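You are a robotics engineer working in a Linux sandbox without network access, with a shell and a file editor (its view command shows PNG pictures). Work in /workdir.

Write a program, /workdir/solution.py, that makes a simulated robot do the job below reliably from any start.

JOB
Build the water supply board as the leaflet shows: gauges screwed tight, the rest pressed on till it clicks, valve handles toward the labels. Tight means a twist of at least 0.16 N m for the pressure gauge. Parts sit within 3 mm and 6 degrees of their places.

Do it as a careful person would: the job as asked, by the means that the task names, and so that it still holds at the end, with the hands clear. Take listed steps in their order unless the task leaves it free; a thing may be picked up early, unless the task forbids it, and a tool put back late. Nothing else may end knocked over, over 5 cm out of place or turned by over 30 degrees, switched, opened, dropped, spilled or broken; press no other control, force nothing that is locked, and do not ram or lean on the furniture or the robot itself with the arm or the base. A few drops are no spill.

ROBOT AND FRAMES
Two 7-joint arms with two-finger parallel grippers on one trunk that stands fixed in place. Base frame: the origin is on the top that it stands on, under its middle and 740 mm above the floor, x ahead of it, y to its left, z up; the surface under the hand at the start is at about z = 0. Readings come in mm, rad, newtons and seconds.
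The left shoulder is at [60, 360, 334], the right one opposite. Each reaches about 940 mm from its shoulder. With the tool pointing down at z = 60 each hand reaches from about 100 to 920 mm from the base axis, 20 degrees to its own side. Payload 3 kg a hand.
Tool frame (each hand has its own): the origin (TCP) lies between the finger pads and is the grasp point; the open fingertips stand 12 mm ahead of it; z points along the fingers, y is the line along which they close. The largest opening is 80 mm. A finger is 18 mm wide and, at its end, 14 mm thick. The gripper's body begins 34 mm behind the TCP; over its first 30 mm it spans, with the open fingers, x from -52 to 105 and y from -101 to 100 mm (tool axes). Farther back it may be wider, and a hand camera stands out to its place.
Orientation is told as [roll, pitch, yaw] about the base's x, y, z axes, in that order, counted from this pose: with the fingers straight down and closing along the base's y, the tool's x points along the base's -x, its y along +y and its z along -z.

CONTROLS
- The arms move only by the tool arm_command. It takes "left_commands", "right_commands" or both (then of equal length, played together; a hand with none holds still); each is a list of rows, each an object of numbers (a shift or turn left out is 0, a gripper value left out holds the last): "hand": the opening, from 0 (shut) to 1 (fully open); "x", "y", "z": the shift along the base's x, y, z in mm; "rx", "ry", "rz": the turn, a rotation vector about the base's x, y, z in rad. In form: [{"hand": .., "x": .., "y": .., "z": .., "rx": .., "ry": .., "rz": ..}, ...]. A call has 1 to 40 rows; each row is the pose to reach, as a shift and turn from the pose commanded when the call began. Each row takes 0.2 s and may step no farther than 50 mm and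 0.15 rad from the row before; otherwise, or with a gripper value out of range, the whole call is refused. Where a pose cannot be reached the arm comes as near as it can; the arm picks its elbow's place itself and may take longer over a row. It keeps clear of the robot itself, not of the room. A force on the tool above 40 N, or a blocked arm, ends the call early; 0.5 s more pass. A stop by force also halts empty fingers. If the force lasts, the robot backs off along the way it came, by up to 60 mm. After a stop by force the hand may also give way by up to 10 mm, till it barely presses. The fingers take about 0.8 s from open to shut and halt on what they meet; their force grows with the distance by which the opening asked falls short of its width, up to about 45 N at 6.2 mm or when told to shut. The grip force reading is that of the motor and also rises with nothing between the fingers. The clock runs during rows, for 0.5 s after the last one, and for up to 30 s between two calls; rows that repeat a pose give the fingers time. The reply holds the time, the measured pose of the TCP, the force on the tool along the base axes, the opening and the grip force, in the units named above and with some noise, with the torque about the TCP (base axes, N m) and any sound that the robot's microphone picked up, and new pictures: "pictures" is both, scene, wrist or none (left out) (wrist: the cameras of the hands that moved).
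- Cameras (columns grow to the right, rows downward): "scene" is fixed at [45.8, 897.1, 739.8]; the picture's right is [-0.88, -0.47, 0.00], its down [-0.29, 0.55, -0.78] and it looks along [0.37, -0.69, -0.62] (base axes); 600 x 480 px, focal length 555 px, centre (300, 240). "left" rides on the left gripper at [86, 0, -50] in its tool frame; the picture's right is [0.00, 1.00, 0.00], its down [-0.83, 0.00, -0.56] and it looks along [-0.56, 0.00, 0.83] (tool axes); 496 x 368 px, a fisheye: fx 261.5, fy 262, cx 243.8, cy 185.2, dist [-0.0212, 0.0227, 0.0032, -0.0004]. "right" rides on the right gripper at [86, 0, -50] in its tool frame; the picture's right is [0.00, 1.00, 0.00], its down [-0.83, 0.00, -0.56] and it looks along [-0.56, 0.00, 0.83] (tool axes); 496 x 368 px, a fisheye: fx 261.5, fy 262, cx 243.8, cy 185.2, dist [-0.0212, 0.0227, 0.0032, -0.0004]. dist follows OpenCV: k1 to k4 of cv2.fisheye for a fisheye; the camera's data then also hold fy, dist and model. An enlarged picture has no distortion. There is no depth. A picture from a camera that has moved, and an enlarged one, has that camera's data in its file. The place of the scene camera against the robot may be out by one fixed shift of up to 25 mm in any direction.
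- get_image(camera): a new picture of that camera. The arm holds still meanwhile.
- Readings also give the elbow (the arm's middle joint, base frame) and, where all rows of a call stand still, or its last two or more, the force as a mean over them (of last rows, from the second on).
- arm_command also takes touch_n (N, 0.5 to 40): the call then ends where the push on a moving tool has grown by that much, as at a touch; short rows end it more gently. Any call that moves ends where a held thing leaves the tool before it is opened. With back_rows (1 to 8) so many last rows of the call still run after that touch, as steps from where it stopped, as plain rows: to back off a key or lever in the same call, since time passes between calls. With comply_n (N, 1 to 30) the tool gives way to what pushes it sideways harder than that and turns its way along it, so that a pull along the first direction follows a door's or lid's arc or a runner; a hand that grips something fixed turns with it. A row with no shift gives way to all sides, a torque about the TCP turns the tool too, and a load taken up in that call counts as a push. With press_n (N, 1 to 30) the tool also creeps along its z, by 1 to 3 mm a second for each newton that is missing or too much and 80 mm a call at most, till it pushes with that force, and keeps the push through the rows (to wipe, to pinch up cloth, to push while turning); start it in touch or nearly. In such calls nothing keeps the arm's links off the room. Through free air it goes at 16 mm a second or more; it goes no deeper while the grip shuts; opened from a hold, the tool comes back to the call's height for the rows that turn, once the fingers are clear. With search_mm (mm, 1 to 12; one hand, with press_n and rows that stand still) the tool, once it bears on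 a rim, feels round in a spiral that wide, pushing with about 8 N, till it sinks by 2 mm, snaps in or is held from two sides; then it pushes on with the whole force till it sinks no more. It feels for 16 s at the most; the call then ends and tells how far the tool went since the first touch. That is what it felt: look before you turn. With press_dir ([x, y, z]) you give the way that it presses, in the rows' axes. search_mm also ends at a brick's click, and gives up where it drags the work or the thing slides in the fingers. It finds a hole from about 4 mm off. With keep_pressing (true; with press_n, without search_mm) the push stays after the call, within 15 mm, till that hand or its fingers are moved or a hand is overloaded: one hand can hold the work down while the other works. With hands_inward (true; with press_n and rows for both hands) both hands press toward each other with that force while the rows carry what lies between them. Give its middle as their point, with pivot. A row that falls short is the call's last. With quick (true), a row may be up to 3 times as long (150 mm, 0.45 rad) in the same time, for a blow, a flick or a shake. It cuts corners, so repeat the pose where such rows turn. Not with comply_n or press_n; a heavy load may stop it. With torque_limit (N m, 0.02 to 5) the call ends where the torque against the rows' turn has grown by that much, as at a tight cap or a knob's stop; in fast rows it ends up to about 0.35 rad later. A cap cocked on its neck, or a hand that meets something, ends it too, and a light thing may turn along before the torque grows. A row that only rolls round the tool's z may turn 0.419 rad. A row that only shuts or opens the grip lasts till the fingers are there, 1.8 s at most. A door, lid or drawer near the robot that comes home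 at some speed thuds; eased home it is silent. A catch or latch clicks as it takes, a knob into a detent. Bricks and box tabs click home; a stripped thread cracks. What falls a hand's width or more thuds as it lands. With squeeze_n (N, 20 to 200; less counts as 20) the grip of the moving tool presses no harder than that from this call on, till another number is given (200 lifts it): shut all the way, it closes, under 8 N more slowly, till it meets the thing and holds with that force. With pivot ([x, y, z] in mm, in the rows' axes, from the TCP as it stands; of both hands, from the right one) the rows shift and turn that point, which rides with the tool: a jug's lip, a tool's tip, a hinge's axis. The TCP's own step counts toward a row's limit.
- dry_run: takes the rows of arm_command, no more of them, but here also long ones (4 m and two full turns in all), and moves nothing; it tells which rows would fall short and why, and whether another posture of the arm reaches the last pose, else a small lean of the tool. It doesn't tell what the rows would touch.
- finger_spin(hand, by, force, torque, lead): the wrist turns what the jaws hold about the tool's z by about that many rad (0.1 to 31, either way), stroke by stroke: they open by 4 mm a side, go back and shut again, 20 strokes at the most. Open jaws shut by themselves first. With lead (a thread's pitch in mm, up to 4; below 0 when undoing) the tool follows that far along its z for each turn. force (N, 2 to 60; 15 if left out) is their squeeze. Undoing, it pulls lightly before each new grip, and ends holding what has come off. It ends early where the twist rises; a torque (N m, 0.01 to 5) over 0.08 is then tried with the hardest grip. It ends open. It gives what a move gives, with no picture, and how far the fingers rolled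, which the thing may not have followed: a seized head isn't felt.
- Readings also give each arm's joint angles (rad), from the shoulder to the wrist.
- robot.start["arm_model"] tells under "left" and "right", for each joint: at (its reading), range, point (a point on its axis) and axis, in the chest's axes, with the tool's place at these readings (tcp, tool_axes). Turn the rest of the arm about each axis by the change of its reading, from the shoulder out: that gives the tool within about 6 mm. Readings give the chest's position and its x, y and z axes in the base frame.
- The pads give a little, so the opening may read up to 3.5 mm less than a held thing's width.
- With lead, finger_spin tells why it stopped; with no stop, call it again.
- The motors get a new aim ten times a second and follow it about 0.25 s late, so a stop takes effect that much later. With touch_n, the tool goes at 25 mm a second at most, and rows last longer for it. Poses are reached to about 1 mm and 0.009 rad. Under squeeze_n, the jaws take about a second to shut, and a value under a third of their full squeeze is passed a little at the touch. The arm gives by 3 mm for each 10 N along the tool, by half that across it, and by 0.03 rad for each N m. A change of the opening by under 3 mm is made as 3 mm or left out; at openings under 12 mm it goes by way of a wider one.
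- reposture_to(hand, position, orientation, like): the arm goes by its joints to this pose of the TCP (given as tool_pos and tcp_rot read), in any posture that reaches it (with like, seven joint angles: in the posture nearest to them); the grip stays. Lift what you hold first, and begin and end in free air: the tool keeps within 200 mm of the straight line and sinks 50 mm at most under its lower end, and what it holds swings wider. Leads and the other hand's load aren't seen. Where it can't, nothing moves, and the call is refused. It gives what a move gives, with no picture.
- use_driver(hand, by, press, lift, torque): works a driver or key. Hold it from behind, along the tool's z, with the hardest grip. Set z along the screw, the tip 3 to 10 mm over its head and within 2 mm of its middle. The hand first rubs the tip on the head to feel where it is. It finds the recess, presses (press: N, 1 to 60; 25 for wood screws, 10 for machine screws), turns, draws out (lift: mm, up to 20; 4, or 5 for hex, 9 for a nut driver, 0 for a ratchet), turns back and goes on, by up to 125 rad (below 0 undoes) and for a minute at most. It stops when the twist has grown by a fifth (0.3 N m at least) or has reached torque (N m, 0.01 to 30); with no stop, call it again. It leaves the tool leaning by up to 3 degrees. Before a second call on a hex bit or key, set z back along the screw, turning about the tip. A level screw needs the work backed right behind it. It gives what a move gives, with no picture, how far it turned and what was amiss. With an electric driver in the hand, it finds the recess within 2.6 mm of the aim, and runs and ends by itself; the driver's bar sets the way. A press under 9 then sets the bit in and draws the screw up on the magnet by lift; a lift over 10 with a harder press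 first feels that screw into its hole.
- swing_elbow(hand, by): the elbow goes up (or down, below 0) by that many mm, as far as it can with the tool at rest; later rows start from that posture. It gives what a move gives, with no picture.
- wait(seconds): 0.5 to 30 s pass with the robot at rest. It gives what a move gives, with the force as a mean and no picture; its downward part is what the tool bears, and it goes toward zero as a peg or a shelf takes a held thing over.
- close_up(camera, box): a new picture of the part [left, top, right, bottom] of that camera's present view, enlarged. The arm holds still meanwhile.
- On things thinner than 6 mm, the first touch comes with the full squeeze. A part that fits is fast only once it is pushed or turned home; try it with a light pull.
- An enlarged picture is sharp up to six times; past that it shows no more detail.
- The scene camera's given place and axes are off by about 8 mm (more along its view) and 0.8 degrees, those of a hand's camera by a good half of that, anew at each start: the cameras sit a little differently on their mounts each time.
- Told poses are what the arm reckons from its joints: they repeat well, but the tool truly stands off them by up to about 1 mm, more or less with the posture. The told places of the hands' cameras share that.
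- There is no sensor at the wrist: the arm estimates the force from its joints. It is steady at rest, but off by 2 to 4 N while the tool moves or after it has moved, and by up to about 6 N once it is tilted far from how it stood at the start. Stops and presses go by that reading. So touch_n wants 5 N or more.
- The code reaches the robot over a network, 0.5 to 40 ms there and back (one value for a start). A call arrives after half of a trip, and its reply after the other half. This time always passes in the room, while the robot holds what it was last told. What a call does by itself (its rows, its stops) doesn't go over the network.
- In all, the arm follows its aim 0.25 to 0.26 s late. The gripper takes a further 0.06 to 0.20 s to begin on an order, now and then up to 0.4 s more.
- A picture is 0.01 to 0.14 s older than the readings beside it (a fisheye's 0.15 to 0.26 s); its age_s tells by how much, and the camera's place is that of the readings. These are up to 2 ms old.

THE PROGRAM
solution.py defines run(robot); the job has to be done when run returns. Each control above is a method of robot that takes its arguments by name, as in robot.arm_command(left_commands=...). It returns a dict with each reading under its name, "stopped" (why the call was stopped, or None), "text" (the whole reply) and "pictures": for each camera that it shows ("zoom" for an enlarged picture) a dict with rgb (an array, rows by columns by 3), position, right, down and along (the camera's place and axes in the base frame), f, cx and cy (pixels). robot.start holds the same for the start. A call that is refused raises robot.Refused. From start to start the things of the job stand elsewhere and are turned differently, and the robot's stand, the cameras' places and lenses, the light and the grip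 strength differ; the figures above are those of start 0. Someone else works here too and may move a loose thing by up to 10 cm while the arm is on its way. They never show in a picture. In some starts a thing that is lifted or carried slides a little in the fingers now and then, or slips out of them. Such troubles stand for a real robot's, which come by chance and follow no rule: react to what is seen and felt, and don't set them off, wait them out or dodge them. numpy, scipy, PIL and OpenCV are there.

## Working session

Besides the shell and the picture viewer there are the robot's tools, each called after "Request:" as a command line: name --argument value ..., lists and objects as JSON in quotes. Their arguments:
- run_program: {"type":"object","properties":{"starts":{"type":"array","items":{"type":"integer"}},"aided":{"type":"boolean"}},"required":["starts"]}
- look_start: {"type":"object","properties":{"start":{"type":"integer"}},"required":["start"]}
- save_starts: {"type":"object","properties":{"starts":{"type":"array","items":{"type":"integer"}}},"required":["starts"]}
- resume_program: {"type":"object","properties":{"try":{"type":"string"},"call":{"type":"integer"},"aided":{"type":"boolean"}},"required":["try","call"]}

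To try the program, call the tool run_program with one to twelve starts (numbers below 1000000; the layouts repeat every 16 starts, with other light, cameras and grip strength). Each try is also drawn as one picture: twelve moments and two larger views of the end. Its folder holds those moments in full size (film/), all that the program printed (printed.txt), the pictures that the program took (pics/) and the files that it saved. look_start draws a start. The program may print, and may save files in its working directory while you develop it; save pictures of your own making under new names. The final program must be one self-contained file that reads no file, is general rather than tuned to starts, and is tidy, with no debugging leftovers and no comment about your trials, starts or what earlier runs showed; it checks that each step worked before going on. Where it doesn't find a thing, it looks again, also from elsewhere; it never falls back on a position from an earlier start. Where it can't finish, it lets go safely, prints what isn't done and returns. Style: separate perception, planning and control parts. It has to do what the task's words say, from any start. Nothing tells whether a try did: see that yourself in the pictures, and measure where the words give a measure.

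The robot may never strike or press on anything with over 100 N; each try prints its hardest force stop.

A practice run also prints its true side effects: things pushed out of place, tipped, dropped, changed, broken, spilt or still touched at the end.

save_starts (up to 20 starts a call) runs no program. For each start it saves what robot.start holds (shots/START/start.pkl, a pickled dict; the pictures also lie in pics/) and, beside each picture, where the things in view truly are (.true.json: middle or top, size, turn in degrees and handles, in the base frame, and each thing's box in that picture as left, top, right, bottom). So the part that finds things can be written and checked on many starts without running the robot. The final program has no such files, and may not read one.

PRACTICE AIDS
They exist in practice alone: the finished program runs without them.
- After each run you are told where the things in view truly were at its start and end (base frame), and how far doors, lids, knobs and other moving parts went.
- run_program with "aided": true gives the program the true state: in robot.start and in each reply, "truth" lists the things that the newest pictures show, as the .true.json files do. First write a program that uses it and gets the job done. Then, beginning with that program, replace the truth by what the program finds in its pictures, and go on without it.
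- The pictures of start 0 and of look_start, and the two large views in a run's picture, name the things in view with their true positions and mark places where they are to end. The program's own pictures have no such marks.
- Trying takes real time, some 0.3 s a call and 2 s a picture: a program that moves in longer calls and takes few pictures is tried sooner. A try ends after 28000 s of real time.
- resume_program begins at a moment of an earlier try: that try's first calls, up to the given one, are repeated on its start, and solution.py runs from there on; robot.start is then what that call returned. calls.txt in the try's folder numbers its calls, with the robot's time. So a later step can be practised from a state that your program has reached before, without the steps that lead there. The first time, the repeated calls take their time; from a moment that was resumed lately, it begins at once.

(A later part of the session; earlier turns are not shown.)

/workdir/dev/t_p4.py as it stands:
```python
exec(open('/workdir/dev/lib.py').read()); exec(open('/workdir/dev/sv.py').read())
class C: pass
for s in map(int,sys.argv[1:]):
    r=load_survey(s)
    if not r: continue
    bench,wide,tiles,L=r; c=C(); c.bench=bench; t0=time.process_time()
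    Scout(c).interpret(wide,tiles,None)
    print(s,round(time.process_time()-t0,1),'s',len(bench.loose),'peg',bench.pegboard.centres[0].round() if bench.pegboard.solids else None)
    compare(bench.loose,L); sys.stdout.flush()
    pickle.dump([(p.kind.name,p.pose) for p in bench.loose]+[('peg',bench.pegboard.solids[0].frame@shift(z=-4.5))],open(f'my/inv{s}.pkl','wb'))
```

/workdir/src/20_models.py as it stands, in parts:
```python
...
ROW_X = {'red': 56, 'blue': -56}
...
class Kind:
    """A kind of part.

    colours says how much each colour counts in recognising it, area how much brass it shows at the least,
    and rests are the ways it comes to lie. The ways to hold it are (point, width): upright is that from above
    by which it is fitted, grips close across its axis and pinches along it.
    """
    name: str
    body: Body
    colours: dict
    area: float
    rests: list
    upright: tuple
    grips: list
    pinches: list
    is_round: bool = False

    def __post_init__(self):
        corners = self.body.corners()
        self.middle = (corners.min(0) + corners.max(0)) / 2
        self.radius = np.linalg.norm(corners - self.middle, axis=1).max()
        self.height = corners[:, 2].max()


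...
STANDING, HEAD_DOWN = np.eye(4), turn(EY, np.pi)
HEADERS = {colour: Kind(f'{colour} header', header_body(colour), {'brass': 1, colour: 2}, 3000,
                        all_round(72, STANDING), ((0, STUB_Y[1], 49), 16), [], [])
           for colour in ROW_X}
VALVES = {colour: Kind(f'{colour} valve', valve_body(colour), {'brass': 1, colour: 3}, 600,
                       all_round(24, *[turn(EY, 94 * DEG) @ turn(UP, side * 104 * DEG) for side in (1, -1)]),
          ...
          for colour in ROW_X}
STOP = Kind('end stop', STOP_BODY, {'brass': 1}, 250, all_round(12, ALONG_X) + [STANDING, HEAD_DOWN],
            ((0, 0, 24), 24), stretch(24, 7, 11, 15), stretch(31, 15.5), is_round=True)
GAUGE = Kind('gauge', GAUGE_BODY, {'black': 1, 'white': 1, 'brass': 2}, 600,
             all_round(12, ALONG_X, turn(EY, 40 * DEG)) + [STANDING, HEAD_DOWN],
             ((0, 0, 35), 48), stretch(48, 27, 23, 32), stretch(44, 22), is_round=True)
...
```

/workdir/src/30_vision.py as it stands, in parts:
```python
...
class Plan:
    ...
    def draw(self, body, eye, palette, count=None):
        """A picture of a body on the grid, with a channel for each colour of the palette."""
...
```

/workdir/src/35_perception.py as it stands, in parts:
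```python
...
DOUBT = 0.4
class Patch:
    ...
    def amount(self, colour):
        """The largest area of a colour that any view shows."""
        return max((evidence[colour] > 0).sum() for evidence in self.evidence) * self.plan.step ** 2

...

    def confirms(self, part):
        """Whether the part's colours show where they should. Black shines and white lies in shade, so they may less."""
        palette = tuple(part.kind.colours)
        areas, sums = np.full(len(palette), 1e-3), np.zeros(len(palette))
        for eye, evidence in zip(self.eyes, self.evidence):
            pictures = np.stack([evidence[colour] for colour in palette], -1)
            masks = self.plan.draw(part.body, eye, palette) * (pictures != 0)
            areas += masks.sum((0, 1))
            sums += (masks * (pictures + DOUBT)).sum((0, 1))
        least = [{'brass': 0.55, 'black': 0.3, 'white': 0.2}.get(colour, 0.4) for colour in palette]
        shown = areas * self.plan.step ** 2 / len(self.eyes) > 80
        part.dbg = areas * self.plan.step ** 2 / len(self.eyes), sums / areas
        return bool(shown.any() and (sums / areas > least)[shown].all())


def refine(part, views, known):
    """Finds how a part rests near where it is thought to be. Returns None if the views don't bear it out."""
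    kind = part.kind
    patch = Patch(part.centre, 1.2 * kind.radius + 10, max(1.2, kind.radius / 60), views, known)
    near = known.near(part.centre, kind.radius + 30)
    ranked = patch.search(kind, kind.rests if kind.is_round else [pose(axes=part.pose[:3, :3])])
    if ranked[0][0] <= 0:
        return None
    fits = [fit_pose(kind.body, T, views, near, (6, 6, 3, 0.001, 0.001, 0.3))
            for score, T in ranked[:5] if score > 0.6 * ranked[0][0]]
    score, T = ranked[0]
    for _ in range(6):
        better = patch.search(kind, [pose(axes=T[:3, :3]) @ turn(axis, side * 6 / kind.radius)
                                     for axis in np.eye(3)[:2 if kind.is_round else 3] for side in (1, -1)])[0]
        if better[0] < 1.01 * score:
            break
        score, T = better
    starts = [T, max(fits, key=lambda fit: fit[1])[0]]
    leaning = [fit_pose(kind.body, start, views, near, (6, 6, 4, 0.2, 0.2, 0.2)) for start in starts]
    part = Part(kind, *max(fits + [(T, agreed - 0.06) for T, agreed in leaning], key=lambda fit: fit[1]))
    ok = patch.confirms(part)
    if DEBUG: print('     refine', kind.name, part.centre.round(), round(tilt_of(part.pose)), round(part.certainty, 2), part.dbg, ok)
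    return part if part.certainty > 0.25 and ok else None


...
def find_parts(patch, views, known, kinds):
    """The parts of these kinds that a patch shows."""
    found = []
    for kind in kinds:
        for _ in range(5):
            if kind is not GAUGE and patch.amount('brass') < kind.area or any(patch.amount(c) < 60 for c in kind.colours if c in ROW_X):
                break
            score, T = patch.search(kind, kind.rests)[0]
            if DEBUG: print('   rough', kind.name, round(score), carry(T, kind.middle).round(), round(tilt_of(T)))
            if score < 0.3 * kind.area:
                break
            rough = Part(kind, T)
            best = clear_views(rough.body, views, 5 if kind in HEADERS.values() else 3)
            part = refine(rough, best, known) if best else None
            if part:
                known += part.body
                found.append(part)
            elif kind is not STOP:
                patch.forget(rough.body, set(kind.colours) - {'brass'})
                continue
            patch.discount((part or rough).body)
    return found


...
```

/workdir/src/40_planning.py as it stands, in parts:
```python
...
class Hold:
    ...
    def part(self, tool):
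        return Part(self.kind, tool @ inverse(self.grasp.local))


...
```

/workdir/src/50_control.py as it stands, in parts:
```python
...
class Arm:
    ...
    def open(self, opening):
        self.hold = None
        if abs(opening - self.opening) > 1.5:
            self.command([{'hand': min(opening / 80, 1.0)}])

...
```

```bash
cd /workdir; python - <<'E'
s=open('src/35_perception.py').read()
a=s.index("    def confirms"); b=s.index("def refine")
s=s[:a]+'''    def confirms(self, part):
        """Whether a part's colours show where they should: one of them plainly, and all but white, which may lie
        in the shade, a little."""
        palette = tuple(part.kind.colours)
        counts, sums = np.full(len(palette), 1e-3), np.zeros(len(palette))
        for eye, evidence in zip(self.eyes, self.evidence):
            pictures = np.stack([evidence[colour] for colour in palette], -1)
            masks = self.plan.draw(part.body, eye, palette) * (pictures != 0)
            counts += masks.sum((0, 1))
            sums += (masks * (pictures + DOUBT)).sum((0, 1))
        shares = {colour: total / count for colour, total, count in zip(palette, sums, counts)
                  if count * self.plan.step ** 2 > 100 * len(self.eyes)}
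        part.dbg = {k: round(v, 2) for k, v in shares.items()}
        return (max(shares.get('brass', 0), shares.get('white', 0)) > 0.5
                and all(share > 0.22 for colour, share in shares.items() if colour != 'white'))


'''+s[b:]
s=s.replace("if kind is not GAUGE and patch.amount('brass') < kind.area or any(patch.amount(c) < 60 for c in kind.colours if c in ROW_X):","if any(patch.amount(colour) < 50 for colour in kind.colours if colour in ROW_X):")
s=s.replace("score < 0.3 * kind.area","score < kind.least_score")
s=s.replace("part.certainty > 0.25","part.certainty > 0.3")
open('src/35_perception.py','w').write(s)
s=open('src/20_models.py').read()
s=s.replace("area how much brass it shows at the least,","least_score is what a match must reach,")
s=s.replace("    area: float\n","    least_score: float\n")
s=s.replace("colour: 2}, 3000,","colour: 2}, 400,").replace("colour: 3}, 600,","colour: 3}, 200,").replace("{'brass': 1}, 250,","{'brass': 1}, 90,").replace("'brass': 2}, 600,","'brass': 2}, 200,")
open('src/20_models.py','w').write(s)
E
export OMP_NUM_THREADS=1 OPENBLAS_NUM_THREADS=1; (python dev/t_p4.py 0 1 2 3 > my/a.txt 2>&1 &  python dev/t_p4.py 4 5 7 8 > my/b.txt 2>&1; wait); cat my/a.txt my/b.txt
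```

```text
0 59.5 s 12 peg [365. 341.   5.]
   rh1/0(59) bh1/0(63) gg3/0(65) bv5/0(86) es5/0(84) rv9/10(43) bv1/1(78) es2/6(80) rv3/0(73) gg4/0(63) es3/0(66) bv1/0(75)
1 52.7 s 12 peg [365. 240.   5.]
   rh2/0(57) bh2/0(62) bv9/16(48) gg2/1(39) gg2/0(44) bv2/0(59) rv0/2(64) bv1/0(69) es3/0(64) rv3/0(76) es3/0(84) es3/19(54)
2 74.1 s 12 peg [315. 190.   5.]
   rh1/0(70) bh1/0(60) es1/7(60) rv2/0(68) bv2/0(63) rv3/2(75) bv6/13(43) gg1/0(45) gg1/0(48) es1/5(65) bv3/1(69) es0/5(62)
3 39.0 s 12 peg [420. 218.   5.]
   rh2/0(58) bh1/0(78) rv4/0(76) gg2/0(73) bv5/0(60) es4/9(63) es3/12(56) bv1/0(84) gg1/0(60) es2/0(56) rv4/2(64) bv3/0(72)
4 64.4 s 12 peg [351. 233.   4.]
   rh2/0(51) bh1/0(62) gg2/0(61) es2/4(58) bv5/1(61) es4/0(43) rv8/0(80) bv8/0(81) gg1/1(60) es3/13(72) rv3/1(63) bv4/0(72)
5 51.4 s 12 peg [335. 411.   5.]
   rh3/0(57) bh4/4(47) rv3/0(67) bv3/0(75) rv2/1(75) es2/0(78) es4/0(84) gg4/0(46) bv2/0(67) bv2/0(66) gg3/1(51) es3/0(70)
7 83.3 s 12 peg [365. 341.   5.]
   rh1/0(63) bh1/0(65) es4/9(62) bv8/14(48) es2/0(75) rv5/0(68) rv2/0(64) bv3/4(78) bv3/0(69) gg1/0(62) es1/0(73) gg1/0(73)
8 47.6 s 12 peg [367. 378.   5.]
   rh5/0(48) bh1/0(61) gg2/0(52) es5/0(70) bv4/0(66) rv3/1(72) es2/5(71) bv3/0(80) bv3/1(75) es1/9(66) gg3/6(52) rv1/0(61)
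```

```bash
cd /workdir; for i in 5 6 7 8 9 10 11 12 13; do echo "## x$i"; cat dev/x$i.py; done | cut -c1-220; for r in 016 019 020 021 022; do echo "## $r"; cut -c1-200 runs/${r}_start7/printed.txt | tail -22; done
```

```text
## x5
def run(robot):
    x=X(robot); t0=time.time()
    import io,contextlib
    def rp(h,p,R):
        b=io.StringIO()
        with contextlib.redirect_stdout(b): r=repost(x,h,p,R)
        if r is None: print(b.getvalue().strip())
        return r
    def park(h): rp(h,[330,-640*SIDE[h],420],Rd(0,0,-45*SIDE[h]))
    for h in SIDE:
        p,R=x.pose(h); x.move(h,[min(p[0],480),p[1],400])
    park('right'); park('left'); x.pic('scene','s')
    for h in SIDE:
        m=-SIDE[h]
        for (tg,d,pitch,yaw) in (([330,0,18],400,28,0),([330,0,18],300,0,0),([330,40,18],330,10,-80),([330,-20,18],330,15,80),([310,0,18],400,10,-170)):
            p,R=campose(np.array(tg)*[1,m,1],d,pitch,yaw*m)
            if rp(h,p,R): x.pic(h,'cal'); x.zoomc(h,1.7,'cal')
        for (tg,d,pitch,yaw) in (([100,130,0],450,15,-160),([490,50,0],450,20,0),([380,340,0],450,25,0),([590,400,0],450,12,0),([250,400,0],480,8,-170),([170,580,0],450,18,100)):
            p,R=campose(np.array(tg)*[1,m,1],d,pitch,yaw*m)
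            if not rp(h,p,R): continue
            pic=x.pic(h,'survey'); v=View(pic)
            for t in x.log[-1]['truth'] or []:
                if 'leaflet' in t['name'] or 'peg' in t['name'] or 'panel' in t['name']: continue
                P=np.array(t['centre']); c=v.proj(P); d=np.linalg.norm(P-v.C); r=262*(190 if 'header' in t['name'] else 65)/d
                if d<600 and 40<c[0]<456 and 30<c[1]<300:
                    x.zoom(h,[max(0,c[0]-r),max(0,c[1]-r),min(496,c[0]+r),min(368,c[1]+r)],t['name']); x.log[-1]['thing']=t
        park(h)
    x.save()
## x6
def frame_zx(z,xx):
    z=np.array(z,float);z/=np.linalg.norm(z);xx=np.array(xx,float);xx=xx-z*(xx@z);xx/=np.linalg.norm(xx)
    return np.stack([xx,np.cross(z,xx),z],1)
def run(robot):
    x=X(robot)
    for h,m in(('left',1),('right',-1)):
        p,R=x.pose(h); x.move(h,[min(p[0],480),p[1],420],R)
    H=np.array([380,0,330.])
    a=np.array([0,-1,1])/2**.5; u=np.array([0,1,1])/2**.5; ex=np.array([1.,0,0])
    for th,cam in((0,-1),(20,-1),(0,1),(40,1)):
        t=np.radians(th); zg=-(u*np.cos(t)-a*np.sin(t))
        Rg=frame_zx(zg,cam*a)
        repost(x,'right',np.array([380,-330,420.]),Rd(0,0,0))
        if repost(x,'left',H,Rg) is None: continue
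        x.grip('left',24)
        for name,xr in(('cam away',-u),('cam toward',u),('perp',-ex)):
            Rr=frame_zx(-a,xr)
            if repost(x,'right',H+a*150,Rr) is None: continue
            for w in (40,24):
                x.grip('right',w)
                r=dry(x,'right',[(H+a*s,Rr) for s in (100,60,50,40,30,25,20,15,10,5,0)])
                print(th,cam,name,w,r['text'][:420].replace('\n',' '))
## x7
def frame_zx(z,xx):
    z=np.array(z,float);z/=np.linalg.norm(z);xx=np.array(xx,float);xx=xx-z*(xx@z);xx/=np.linalg.norm(xx)
    return np.stack([xx,np.cross(z,xx),z],1)
def run(robot):
    x=X(robot)
    cal=pickle.load(open('/workdir/runs/005_start7/cal.pkl','rb'))
    for h,m in(('left',1),('right',-1)):
        p,R=x.pose(h); x.move(h,[min(p[0],480),p[1],420],R)
    H=np.array([420,-100,250.])
    # left camera looks along -y, slightly down
    R=frame_zx([0,-np.cos(.8),-np.sin(.8)],[0,0,-1]); p=H-260*(R@np.array([-.562,0,.827]))-R@np.array([86,0,-50.])
    repost(x,'right',np.array([380,-330,420.]),Rd(0,0,0))
    repost(x,'left',p,R)
    v=R@np.array([-.562,0,.827]); dn=-R@np.array([-.827,0,-.562])
    for name,xr in(('x',-v),('y',np.array([1.,0,0])),('d',-v+np.array([1.2,0,0]))):
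        Rr=frame_zx(dn,xr)
        if repost(x,'right',H,Rr) is None: continue
        for w in (24,80):
            x.grip('right',w)
            zoom_at(x,'left',H-dn*15,60,f'{name}{w}')
        zoom_at(x,'left',H-dn*50,130,f'{name}wide')
    x.save()
## x8
def run(robot):
    x=X(robot); h='right'
    for hh,m in(('left',1),('right',-1)):
        p,R=x.pose(hh); x.move(hh,[min(p[0],480),p[1],420],R)
    repost(x,'left',np.array([330,640,420.]),Rd(0,0,45))
    for c,yaw,tyaw,bx in (((454,-276),176,-94,387),):
        e=np.array([np.cos(np.radians(yaw)),np.sin(np.radians(yaw)),0]); g=np.r_[c,50]+12*e
        repost(x,h,g+[0,0,120],Rd(0,0,tyaw)); x.grip(h,36)
        x.move(h,g,Rd(0,0,tyaw)); r=x.grip(h,0); show('grip',r,h)
        r=x.move(h,g+[0,0,130],step=25); x.move(h,[380,-200,180],Rd(0,0,tyaw)); x.move(h,[380,-200,180],Rd(0,0,0))
        r=x.move(h,[bx,-17,180],Rd(0,0,0.15)); r=x.move(h,[bx,-17,110],Rd(0,0,0.15)); show('above',r,h); tru(x,'hot w')
        r=cmd(x,h,[{'z':-5.*i} for i in range(1,11)],touch_n=8); show('touch',r,h); x.pic(h,'touch'); tru(x,'hot w')
        for f in (10,20,30):
            r=cmd(x,h,[{}]*10,press_n=f); show('press',r,h)
        r=cmd(x,h,[{'z':-1.*i} for i in range(1,12)]); show('push',r,h); x.pic(h,'pressed')
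        r=x.grip(h,36); show('open',r,h); p,R=x.pose(h); x.move(h,p+[0,0,120],R); tru(x,'hot w')
    repost(x,'right',np.array([330,-640,420.]),Rd(0,0,-45))
    x.save()
## x9
def run(robot):
    x=X(robot); h='right'
    cal=pickle.load(open('/workdir/runs/005_start7/cal.pkl','rb'))
    for tgt,yaw,pit,d in (([386,-107,45],40,-25,200),([386,-177,45],0,-25,200),([386,-107,45],0,-25,200),([386,117,70],0,-25,200),([386,117,70],0,34,200),([386,43,75],0,-25,200)):
        p,R=campose(np.array(tgt,float),d,pit,yaw)
        if repost(x,h,p+[0,0,60],R) is None: continue
        x.move(h,p,R); zoom_at(x,h,tgt,36,f'{tgt} {yaw} {pit}',cal[h]); x.move(h,p+[0,0,60],R)
    x.save()
## x10
def run(robot):
    x=X(robot); h='left'
    g=np.array([396,520,35.])
    repost(x,h,g+[0,0,120],Rd(0,0,0)); x.move(h,g,Rd(0,0,0)); r=x.grip(h,0); show('grip',r,h)
    r=x.move(h,g+[0,0,150],step=25); x.pic(h,'held'); x.zoom(h,[120,150,368,368],'held')
    P=np.array([386,115,76.+35]); x.move(h,P+[0,0,60]); r=x.move(h,P+[0,0,8]); show('above',r,h); tru(x,'gauge'); x.pic(h,'above'); x.zoom(h,[120,100,368,368],'above')
    r=cmd(x,h,[{'z':-2.*i} for i in range(1,16)],touch_n=6); show('touch',r,h); tru(x,'gauge')
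    r=cmd(x,h,[{}]*8,press_n=8); show('press',r,h); tru(x,'gauge')
    for i in range(4):
        r=x.upd(robot.finger_spin(hand=h,by=6.3,force=20,torque=0.25,lead=1.4)); show('spin',r,h); tru(x,'gauge')
    x.pic(h,'spun'); x.save()
## x11
def run(robot):
    x=X(robot); h='left'
    for tq in (0.4,0.6,0.9):
        r=x.upd(robot.finger_spin(hand=h,by=1.5,force=20,torque=tq,lead=1.4)); show('spin',r,h); tru(x,'gauge')
    p,R=x.pose(h); x.move(h,p+[0,0,150],R)
    a=np.array([-.21,.978,0]); mouth=np.array([289,525,12.])-15.5*a; th=np.radians(15); up=np.array([0,0,1.])
    Rg=frame_zx(-up*np.cos(th)+a*np.sin(th),-a); g=mouth+6*a+up*3.5
    if repost(x,h,g-Rg[:,2]*110,Rg) is None: return
    x.grip(h,40); x.move(h,g,Rg); r=x.grip(h,0); show('grip',r,h); x.zoom(h,[150,180,338,368],'held')
    p,R=x.pose(h); Tpart=np.linalg.inv(TT(p,R))@TT(mouth,frame_zx(a,up))
    x.move(h,g+up*200,Rg); x.zoom(h,[150,180,338,368],'held')
    aw=np.array([0,-1,1])/2**.5; u=np.array([0,1,1])/2**.5; H=np.array([380,0,330.])
    Tg=TT(H,frame_zx(aw,u))@np.linalg.inv(Tpart)
    repost(x,h,Tg[:3,3],Tg[:3,:3]); x.zoom(h,[150,180,338,368],'hand')
    h='right'; Rr=frame_zx(-aw,[-1,0,0]); repost(x,h,H+aw*150,Rr); x.grip(h,32)
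    x.move(h,H+aw*60,Rr); x.zoom(h,[120,120,368,368],'near')
    r=x.move(h,H+aw*24,Rr,step=10); show('at',r,h); show('at',r,'left'); x.zoom(h,[120,120,368,368],'at'); x.zoom('left',[120,120,368,368],'at')
    r=x.grip(h,0); show('take',r,h); show('take',r,'left')
    x.grip('left',36); x.zoom(h,[120,120,368,368],'took'); x.move(h,H+aw*120,Rr); x.zoom(h,[150,180,338,368],'took')
    repost(x,'left',np.array([330,640,420.]),Rd(0,0,45))
    S=np.array([386,-17,94.]); repost(x,h,S+[0,0,120],Rd()); r=x.move(h,S+[0,0,24+6]); show('above',r,h); x.zoom(h,[150,150,338,338],'above'); tru(x,'stop')
    r=cmd(x,h,[{'z':-2.*i} for i in range(1,21)],touch_n=6); show('touch',r,h); tru(x,'stop')
    for f in (8,15,22,30):
        r=cmd(x,h,[{}]*10,press_n=f); show('press',r,h)
    tru(x,'stop'); x.zoom(h,[150,150,338,338],'pressed')
    r=cmd(x,h,[{'z':1.*i} for i in range(1,7)],touch_n=6); show('pull',r,h); tru(x,'stop')
    x.grip(h,34); p,R=x.pose(h); x.move(h,p+[0,0,120],R); tru(x,'stop')
    x.save()
## x12
def run(robot):
    x=X(robot); h='left'
    a=np.array([-.21,.978,0]); mouth=np.array([289,525,12.])-15.5*a; th=np.radians(15); up=np.array([0,0,1.])
    Rg=frame_zx(-up*np.cos(th)+a*np.sin(th),-a); g=mouth+6*a+up*3.5
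    Tpart=np.linalg.inv(TT(g,Rg))@TT(mouth,frame_zx(a,up)); x.move(h,[450,450,350],Rg)
    aw=np.array([0,-1,1])/2**.5; u=np.array([0,1,1])/2**.5; H=np.array([380,0,330.])
    Tg=TT(H,frame_zx(aw,u))@np.linalg.inv(Tpart)
    assert jmove(x,h,best_q(h,Tg[:3,3],Tg[:3,:3])); x.move(h,Tg[:3,3],Tg[:3,:3]); x.zoom(h,[150,180,338,368],'hand')
    h='right'; Rr=frame_zx(-aw,[-1,0,0]); repost(x,h,H+aw*150,Rr); x.grip(h,32)
    x.move(h,H+aw*60,Rr); x.zoom(h,[120,120,368,368],'near')
    r=x.move(h,H+aw*24,Rr,step=10); show('at',r,h); show('at',r,'left'); x.zoom(h,[120,120,368,368],'at'); x.zoom('left',[120,120,368,368],'at')
    r=x.grip(h,0); show('take',r,h); show('take',r,'left')
    x.grip('left',36); x.zoom(h,[120,120,368,368],'took'); x.move(h,H+aw*120,Rr); x.zoom(h,[150,180,338,368],'took')
    repost(x,'left',np.array([330,640,420.]),Rd(0,0,45))
    S=np.array([386,-17,94.]); repost(x,h,S+[0,0,120],Rd()); r=x.move(h,S+[0,0,24+6]); show('above',r,h); x.zoom(h,[150,150,338,338],'above'); tru(x,'stop')
    r=cmd(x,h,[{'z':-2.*i} for i in range(1,21)],touch_n=6); show('touch',r,h); tru(x,'stop')
    for f in (8,15,22,30):
        r=cmd(x,h,[{}]*10,press_n=f); show('press',r,h)
    tru(x,'stop'); x.zoom(h,[150,150,338,338],'pressed')
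    r=cmd(x,h,[{'z':1.*i} for i in range(1,7)],touch_n=6); show('pull',r,h); tru(x,'stop')
    x.grip(h,34); p,R=x.pose(h); x.move(h,p+[0,0,120],R); tru(x,'stop')
    x.save()
## x13
def pull(x,h):
    x.grip(h,34); x.move(h,[386,-17,135],Rd()); x.move(h,[386,-17,98],Rd(),step=10); x.grip(h,0)
    r=cmd(x,h,[{'z':1.*i} for i in range(1,9)],touch_n=7); show('pull',r,h); tru(x,'stop')
    x.move(h,[386,-17,98],Rd(),step=2); x.grip(h,34); x.move(h,[386,-17,135],Rd())
def run(robot):
    x=X(robot); h='right'; x.upd(robot.wait(seconds=.5))
    pull(x,h)
    x.grip(h,0); x.move(h,[386,-17,122],Rd())
    r=cmd(x,h,[{'z':-2.*i} for i in range(1,21)],touch_n=6); show('touch',r,h)
    for f in (22,26,30):
        r=cmd(x,h,[{}]*10,press_n=f); show('press',r,h)
    for i in range(6):
        r=cmd(x,h,[{'z':-.6},{'z':-.6},{'z':-.6}]); show('more',r,h)
        if r['stopped']: break
    tru(x,'stop'); x.move(h,[386,-17,135],Rd()); pull(x,h)
## 016
repost left [330. 640. 420.] dt 2.4 err [-0.2  0.2  0.1] 0.006 q [-0.86 -0.54  0.04  2.37  0.02  1.31 -0.04] dq [-0.02  0.    0.01 -0.    0.01  0.   -0.01] None
repost right [ 442. -275.  170.] dt 2.7 err [-0.  -0.1  0.1] 0.004 q [-0.17 -0.18  0.42  2.75  0.13  0.56  1.76] dq [ 0.06  0.   -0.07  0.   -0.02 -0.01  0.01] None
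grip t 10.9 p [442.3, -275.3, 49.7] rot [-0.002, 0.0, -1.641] F [-1.9, 0.0, 0.4] M [0.12, -0.56, -0.12] w 15.8 38.8 stop None {}
above t 19.3 p [387.3, -17.5, 110.2] rot [0.0, -0.002, 0.004] F [-1.3, 0.9, -4.5] M [-0.21, 0.0, -0.02] w 15.8 39.3 stop None {}
[('hot water header', [388.0, -6.0, 92.0], -89.0, 0)]
touch t 21.1 p [387.8, -17.1, 89.5] rot [-0.011, 0.002, 0.003] F [0.6, 2.9, -3.7] M [-0.25, 0.2, 0.08] w 15.8 38.6 stop stopped in row 6 (right hand): the force on the tool changed by as much as was a
[('hot water header', [388.0, -5.0, 72.0], -90.0, 1)]
press t 23.6 p [386.0, -17.2, 81.0] rot [0.0, -0.007, 0.005] F [-6.7, 0.8, 3.3] M [-0.2, -0.32, 0.03] w 15.8 39.0 stop None {}
press t 26.1 p [386.0, -16.8, 80.9] rot [0.0, -0.003, 0.007] F [-8.5, 0.4, 11.2] M [0.28, 0.14, -0.08] w 15.8 39.3 stop None {}
press t 28.6 p [385.6, -17.1, 79.8] rot [0.0, -0.003, 0.009] F [-14.2, -5.1, 23.5] M [-0.14, 0.02, -0.19] w 15.8 38.9 stop None {'heard': 'snap'}
push t 30.2 p [385.6, -17.1, 79.8] rot [0.0, -0.005, 0.009] F [-1.2, -0.3, -2.0] M [0.28, 0.06, -0.05] w 15.8 38.9 stop stopped in row 6 (right hand): the force on the tool passed its limit at 43 N (t
open t 31.2 p [385.6, -17.0, 79.9] rot [0.0, -0.005, 0.009] F [0.1, 1.0, 1.5] M [0.1, 0.1, -0.09] w 35.9 0.0 stop None {}
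[('hot water header', [386.0, -5.0, 62.0], -90.0, 0)]
repost right [ 330. -640.  420.] dt 2.9 err [-0.3 -0.1  0.3] 0.004 q [-0.86 -0.54  0.04  2.37  0.02  1.31 -0.04] dq [-0.02  0.    0.01 -0.    0.01  0.   -0.01] None
## 019
repost left [396. 520. 155.] dt 1.8 err [-0.1  0.3 -0.2] 0.003 q [-0.4  -0.17 -0.05  2.81 -0.02  0.5  -0.43] dq [-0.01  0.    0.01 -0.    0.01 -0.   -0.01] None
grip t 39.7 p [396.3, 519.9, 34.9] rot [0.002, 0.003, 0.002] F [-1.1, 1.3, 1.8] M [-0.13, -0.23, 0.1] w 46.9 39.2 stop None {}
above t 45.1 p [386.5, 115.7, 118.3] rot [0.002, 0.003, 0.002] F [-1.3, 0.9, -0.1] M [-0.17, -0.32, 0.13] w 46.9 39.3 stop None {}
[('pressure gauge', [386.0, 116.0, 106.0], -10.0, 0), ('pressure gauge', [374.0, 306.0, 31.0], -8.0, 0)]
touch t 46.8 p [386.2, 115.8, 110.9] rot [0.002, 0.003, 0.002] F [-0.7, -0.2, 1.1] M [-0.15, -0.29, -0.05] w 46.9 38.8 stop stopped in row 6 (left hand): the force on the tool changed by as much as wa
[('pressure gauge', [386.0, 116.0, 98.0], -10.0, 0), ('pressure gauge', [374.0, 306.0, 31.0], -8.0, 0)]
press t 49.0 p [386.6, 114.4, 109.2] rot [0.0, 0.003, 0.0] F [-3.7, -2.5, 6.4] M [-0.13, -0.32, -0.03] w 46.9 39.3 stop None {}
[('pressure gauge', [386.0, 114.0, 96.0], -10.0, 0), ('pressure gauge', [374.0, 306.0, 31.0], -8.0, 0)]
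spin t 69.4 p [386.0, 113.0, 102.8] rot [0.005, 0.002, 3.13] F [-0.3, 0.2, 0.5] M [-0.08, -0.19, -0.06] w 71.1 0.1 stop None {'fingers rolled': 6.301, 'strokes': 3}
[('pressure gauge', [386.0, 113.0, 92.0], -10.0, 0), ('pressure gauge', [374.0, 306.0, 31.0], -8.0, 0)]
spin t 100.7 p [386.6, 112.8, 101.0] rot [0.005, 0.002, 3.103] F [-0.9, -0.6, 0.7] M [-0.11, -0.18, 0.08] w 71.1 0.1 stop None {'fingers rolled': 6.301, 'strokes': 4}
[('pressure gauge', [386.0, 113.0, 90.0], -11.0, 0), ('pressure gauge', [374.0, 306.0, 31.0], -8.0, 0)]
spin t 131.8 p [386.2, 113.0, 99.2] rot [0.01, 0.003, 3.086] F [-0.2, -0.1, -0.2] M [0.02, -0.07, 0.04] w 71.1 0.0 stop None {'fingers rolled': 6.301, 'strokes': 4}
[('pressure gauge', [386.0, 113.0, 89.0], -12.0, 0), ('pressure gauge', [374.0, 306.0, 31.0], -8.0, 0)]
spin t 145.3 p [386.1, 112.9, 98.9] rot [0.009, 0.005, 2.835] F [-0.9, 0.4, 1.1] M [-0.24, -0.26, -0.13] w 71.1 0.1 stop the twist at the wrist rose to the torque asked for {'fingers rolled': 0.017, '
[('pressure gauge', [386.0, 113.0, 89.0], -28.0, 0), ('pressure gauge', [374.0, 306.0, 31.0], -8.0, 0)]
## 020
grip t 200.6 p [290.8, 515.5, 15.2] rot [-0.002, -0.26, 1.784] F [-0.5, -0.7, 0.6] M [-0.19, -0.31, -0.07] w 23.3 39.0 stop None {}
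refused left [380.  -2. 336.] it found no way there; nothing moved
repost right [ 380. -106.  436.] dt 2.9 err [0.  0.2 0.2] 0.002 q [ 0.41 -0.68  0.01  2.59  0.85  1.04  0.04] dq [ 0.  0.  0. -0. -0. -0. -0.] None
at t 210.3 p [379.7, -17.2, 347.7] rot [0.785, -0.002, 0.0] F [-2.9, 3.1, 1.4] M [-0.14, -0.13, -0.31] w 31.9 0.1 stop None {}
at t 210.3 p [290.9, 515.6, 215.7] rot [0.003, -0.267, 1.784] F [-1.1, 1.0, -0.5] M [-0.33, -0.19, -0.08] w 23.3 38.7 stop None {}
take t 211.7 p [379.7, -17.2, 347.7] rot [0.785, -0.002, 0.0] F [-2.9, 3.1, 1.4] M [-0.14, -0.13, -0.3] w 0.0 30.3 stop None {}
take t 211.7 p [290.9, 515.5, 215.7] rot [0.003, -0.267, 1.784] F [-1.0, 0.9, -0.5] M [-0.33, -0.19, -0.08] w 23.3 39.2 stop None {}
repost left [330. 640. 420.] dt 5.1 err [ 0.1  0.1 -0.1] 0.005 q [-0.86 -0.54  0.04  2.37  0.02  1.31 -0.04] dq [-0.02  0.    0.01  0.    0.   -0.   -0.01] None
repost right [386. -17. 214.] dt 2.0 err [-0.4  0.1 -0.6] 0.003 q [ 1.04 -0.05 -0.23  2.46 -0.02  0.73  0.82] dq [-0.09  0.    0.09  0.    0.01 -0.   -0.01] None
above t 221.7 p [386.4, -16.8, 124.5] rot [0.003, 0.002, 0.002] F [-1.3, -0.4, 1.0] M [0.08, -0.16, -0.03] w 0.0 29.8 stop None {}
[('brass end stop', [466.0, 188.0, 12.0], -46.0, 90), ('brass end stop', [318.0, 427.0, 24.0], 78.0, 107), ('brass end stop', [104.0, 202.0, 12.0], -112.0, 90)]
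touch t 224.6 p [386.1, -16.6, 106.3] rot [0.003, 0.0, 0.003] F [-0.5, 0.3, 1.3] M [-0.03, 0.11, 0.18] w 0.0 30.3 stop stopped in row 12 (right hand): the force on the tool changed by as much as was a
[('brass end stop', [466.0, 188.0, 12.0], -46.0, 90), ('brass end stop', [318.0, 427.0, 24.0], 78.0, 107), ('brass end stop', [104.0, 202.0, 12.0], -112.0, 90)]
press t 227.1 p [386.0, -16.6, 106.3] rot [0.003, 0.0, 0.003] F [-2.4, -2.0, 8.8] M [-0.08, 0.16, 0.19] w 0.0 30.5 stop None {}
press t 229.6 p [386.1, -16.6, 106.3] rot [0.003, 0.0, 0.003] F [-4.4, -4.2, 16.4] M [-0.13, 0.19, 0.19] w 0.0 30.0 stop None {}
press t 232.1 p [386.0, -16.6, 106.3] rot [0.003, 0.0, 0.003] F [-6.1, -5.9, 21.8] M [-0.16, 0.21, 0.18] w 0.0 30.4 stop None {}
press t 234.6 p [386.0, -16.6, 106.3] rot [0.003, 0.0, 0.003] F [-8.2, -8.3, 29.4] M [-0.18, 0.23, 0.18] w 0.0 30.1 stop None {}
[('brass end stop', [466.0, 188.0, 12.0], -46.0, 90), ('brass end stop', [318.0, 427.0, 24.0], 78.0, 107), ('brass end stop', [104.0, 202.0, 12.0], -112.0, 90)]
pull t 236.4 p [386.0, -16.6, 106.3] rot [0.003, 0.0, 0.003] F [-4.6, -4.4, 16.6] M [-0.12, 0.18, 0.19] w 0.0 30.3 stop None {}
[('brass end stop', [466.0, 188.0, 12.0], -46.0, 90), ('brass end stop', [318.0, 427.0, 24.0], 78.0, 107), ('brass end stop', [104.0, 202.0, 12.0], -112.0, 90)]
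move right [386. -16. 226.] err [ 0.6 -0.7 -4.8] None
[('brass end stop', [466.0, 188.0, 12.0], -46.0, 90), ('brass end stop', [318.0, 427.0, 24.0], 78.0, 107), ('brass end stop', [104.0, 202.0, 12.0], -112.0, 90)]
## 021
repost left [437. 100. 181.] dt 1.7 err [-0.4 -0.8  0.1] 0.004 q [ 1.5  -0.03 -1.04  2.58  1.22  0.7  -1.3 ] dq [-0.04  0.    0.04 -0.   -0.   -0.    0.01] None
repost left [380.  -2. 337.] dt 1.7 err [-0.3 -0.2  0.5] 0.004 q [ 1.48 -0.48 -0.7   2.63  1.34  0.43 -2.  ] dq [ 0.04 -0.01 -0.03  0.   -0.02 -0.02  0.01] None
repost right [ 380. -106.  436.] dt 2.8 err [-0.5  0.1 -0.5] 0.003 q [ 0.41 -0.68  0.01  2.59  0.85  1.04  0.04] dq [ 0. -0.  0.  0.  0. -0. -0.] None
at t 219.2 p [380.3, -17.0, 346.8] rot [0.787, 0.003, 0.002] F [-1.3, 2.0, 1.6] M [-0.2, 0.08, -0.33] w 31.9 0.1 stop None {}
at t 219.2 p [380.1, -1.9, 336.0] rot [0.004, -1.046, -1.574] F [-0.5, 0.7, 2.1] M [0.0, -0.33, 0.15] w 23.3 39.4 stop None {}
take t 220.6 p [380.3, -16.7, 346.7] rot [0.787, 0.003, -0.007] F [-1.8, 2.1, 1.4] M [-0.03, -0.15, -0.27] w 23.8 39.1 stop None {}
take t 220.6 p [380.1, -1.9, 336.0] rot [0.004, -1.046, -1.574] F [-0.4, 0.8, 2.2] M [-0.06, -0.33, 0.15] w 23.3 38.4 stop None {}
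repost left [330. 640. 420.] dt 4.6 err [ 0.1  0.1 -0.1] 0.006 q [-0.86 -0.54  0.04  2.37  0.02  1.31 -0.04] dq [-0.01  0.    0.01  0.    0.01 -0.   -0.01] None
repost right [386. -17. 214.] dt 2.0 err [ 0.1  0.4 -0.1] 0.003 q [ 1.04 -0.05 -0.23  2.46 -0.02  0.73  0.82] dq [-0.06  0.    0.06 -0.    0.01 -0.   -0.01] None
above t 230.3 p [386.3, -18.3, 123.7] rot [0.0, 0.0, 0.002] F [-0.8, 0.6, 0.1] M [-0.08, -0.19, -0.05] w 23.8 38.3 stop None {}
[('brass end stop', [466.0, 188.0, 12.0], -46.0, 90), ('brass end stop', [386.0, -18.0, 115.0], 91.0, 0), ('brass end stop', [104.0, 202.0, 12.0], -112.0, 90)]
touch t 234.0 p [386.1, -17.0, 97.4] rot [0.0, 0.002, 0.003] F [-1.3, 1.9, 2.4] M [-0.05, -0.03, 0.09] w 23.8 38.9 stop stopped in row 16 (right hand): the force on the tool changed by as much as was 
[('brass end stop', [466.0, 188.0, 12.0], -46.0, 90), ('brass end stop', [386.0, -17.0, 89.0], 91.0, 0), ('brass end stop', [104.0, 202.0, 12.0], -112.0, 90)]
press t 236.5 p [386.4, -17.1, 97.3] rot [0.002, 0.0, 0.003] F [-2.0, 2.4, 6.6] M [-0.08, 0.05, 0.1] w 23.8 39.6 stop None {}
press t 239.1 p [386.4, -16.9, 97.2] rot [0.002, 0.002, 0.003] F [-4.6, -2.0, 14.8] M [-0.11, 0.07, 0.1] w 23.8 39.5 stop None {}
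press t 241.6 p [386.4, -16.9, 97.1] rot [0.002, -0.002, 0.002] F [-4.2, -4.5, 22.0] M [-0.17, 0.06, 0.12] w 23.8 38.5 stop None {}
press t 244.1 p [386.9, -16.9, 95.6] rot [0.005, -0.004, 0.003] F [-6.4, -4.6, 29.4] M [-0.18, -0.04, 0.24] w 23.5 38.7 stop None {}
[('brass end stop', [466.0, 188.0, 12.0], -46.0, 90), ('brass end stop', [386.0, -17.0, 89.0], 91.0, 0), ('brass end stop', [104.0, 202.0, 12.0], -112.0, 90)]
pull t 245.8 p [386.9, -16.9, 95.7] rot [0.004, -0.004, 0.003] F [-2.9, -0.6, 16.7] M [-0.13, -0.1, 0.23] w 23.5 38.3 stop None {}
[('brass end stop', [466.0, 188.0, 12.0], -46.0, 90), ('brass end stop', [386.0, -17.0, 89.0], 91.0, 0), ('brass end stop', [104.0, 202.0, 12.0], -112.0, 90)]
move right [387. -17. 216.] err [-1.1 -1.  -5.8] None
[('brass end stop', [466.0, 188.0, 12.0], -46.0, 90), ('brass end stop', [386.0, -17.0, 89.0], 91.0, 0), ('brass end stop', [104.0, 202.0, 12.0], -112.0, 90)]
## 022
pull t 255.9 p [385.3, -17.6, 105.5] rot [-0.007, 0.002, 0.003] F [-1.2, -1.1, 1.1] M [0.14, -0.16, -0.13] w 23.8 39.0 stop None {}
[('brass end stop', [466.0, 188.0, 12.0], -46.0, 90), ('brass end stop', [386.0, -17.0, 97.0], 91.0, 0), ('brass end stop', [104.0, 202.0, 12.0], -112.0, 90)]
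touch t 262.2 p [386.3, -16.7, 116.6] rot [0.002, 0.002, -0.002] F [-0.5, -0.4, 1.8] M [0.06, 0.04, 0.07] w 0.0 30.7 stop stopped in row 5 (right hand): the force on the tool changed by as much as was
press t 264.7 p [386.3, -16.6, 116.4] rot [0.002, 0.002, -0.002] F [-5.9, -6.5, 21.8] M [-0.09, 0.21, 0.08] w 0.0 30.6 stop None {}
press t 267.2 p [386.4, -16.6, 116.3] rot [0.002, 0.004, -0.002] F [-7.2, -7.9, 26.7] M [-0.13, 0.26, 0.07] w 0.0 29.9 stop None {}
press t 269.7 p [386.3, -16.7, 115.3] rot [-0.002, 0.003, 0.002] F [-8.2, -8.8, 29.4] M [-0.12, 0.06, 0.01] w 0.0 30.7 stop None {'heard': 'snap'}
more t 270.8 p [386.3, -16.7, 115.3] rot [-0.002, 0.003, 0.002] F [-9.2, -9.7, 32.1] M [-0.13, 0.07, 0.0] w 0.0 30.8 stop None {}
more t 271.9 p [386.3, -16.7, 115.2] rot [-0.002, 0.003, 0.002] F [-9.8, -10.4, 34.7] M [-0.14, 0.1, -0.01] w 0.0 30.3 stop None {}
more t 273.1 p [386.3, -16.7, 115.2] rot [-0.002, 0.002, 0.002] F [-9.7, -10.4, 34.7] M [-0.13, 0.09, 0.0] w 0.0 30.5 stop None {}
more t 274.0 p [386.4, -16.6, 115.3] rot [-0.002, 0.003, 0.002] F [-0.4, 1.5, 1.5] M [0.0, 0.08, 0.04] w 0.0 0.1 stop stopped in row 3 (right hand): the force on the tool passed its limit at 40 N (the
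[('brass end stop', [466.0, 188.0, 12.0], -46.0, 90), ('brass end stop', [386.0, -17.0, 88.0], 90.0, 0), ('brass end stop', [104.0, 202.0, 12.0], -112.0, 90)]
pull t 280.1 p [386.3, -17.2, 97.5] rot [0.005, -0.005, -0.007] F [-1.9, -0.2, 1.3] M [-0.19, -0.08, 0.03] w 23.5 38.7 stop stopped in row 4 (right hand): the force on the tool changed by as much as w
[('brass end stop', [466.0, 188.0, 12.0], -46.0, 90), ('brass end stop', [386.0, -17.0, 88.0], 90.0, 0), ('brass end stop', [104.0, 202.0, 12.0], -112.0, 90)]
```

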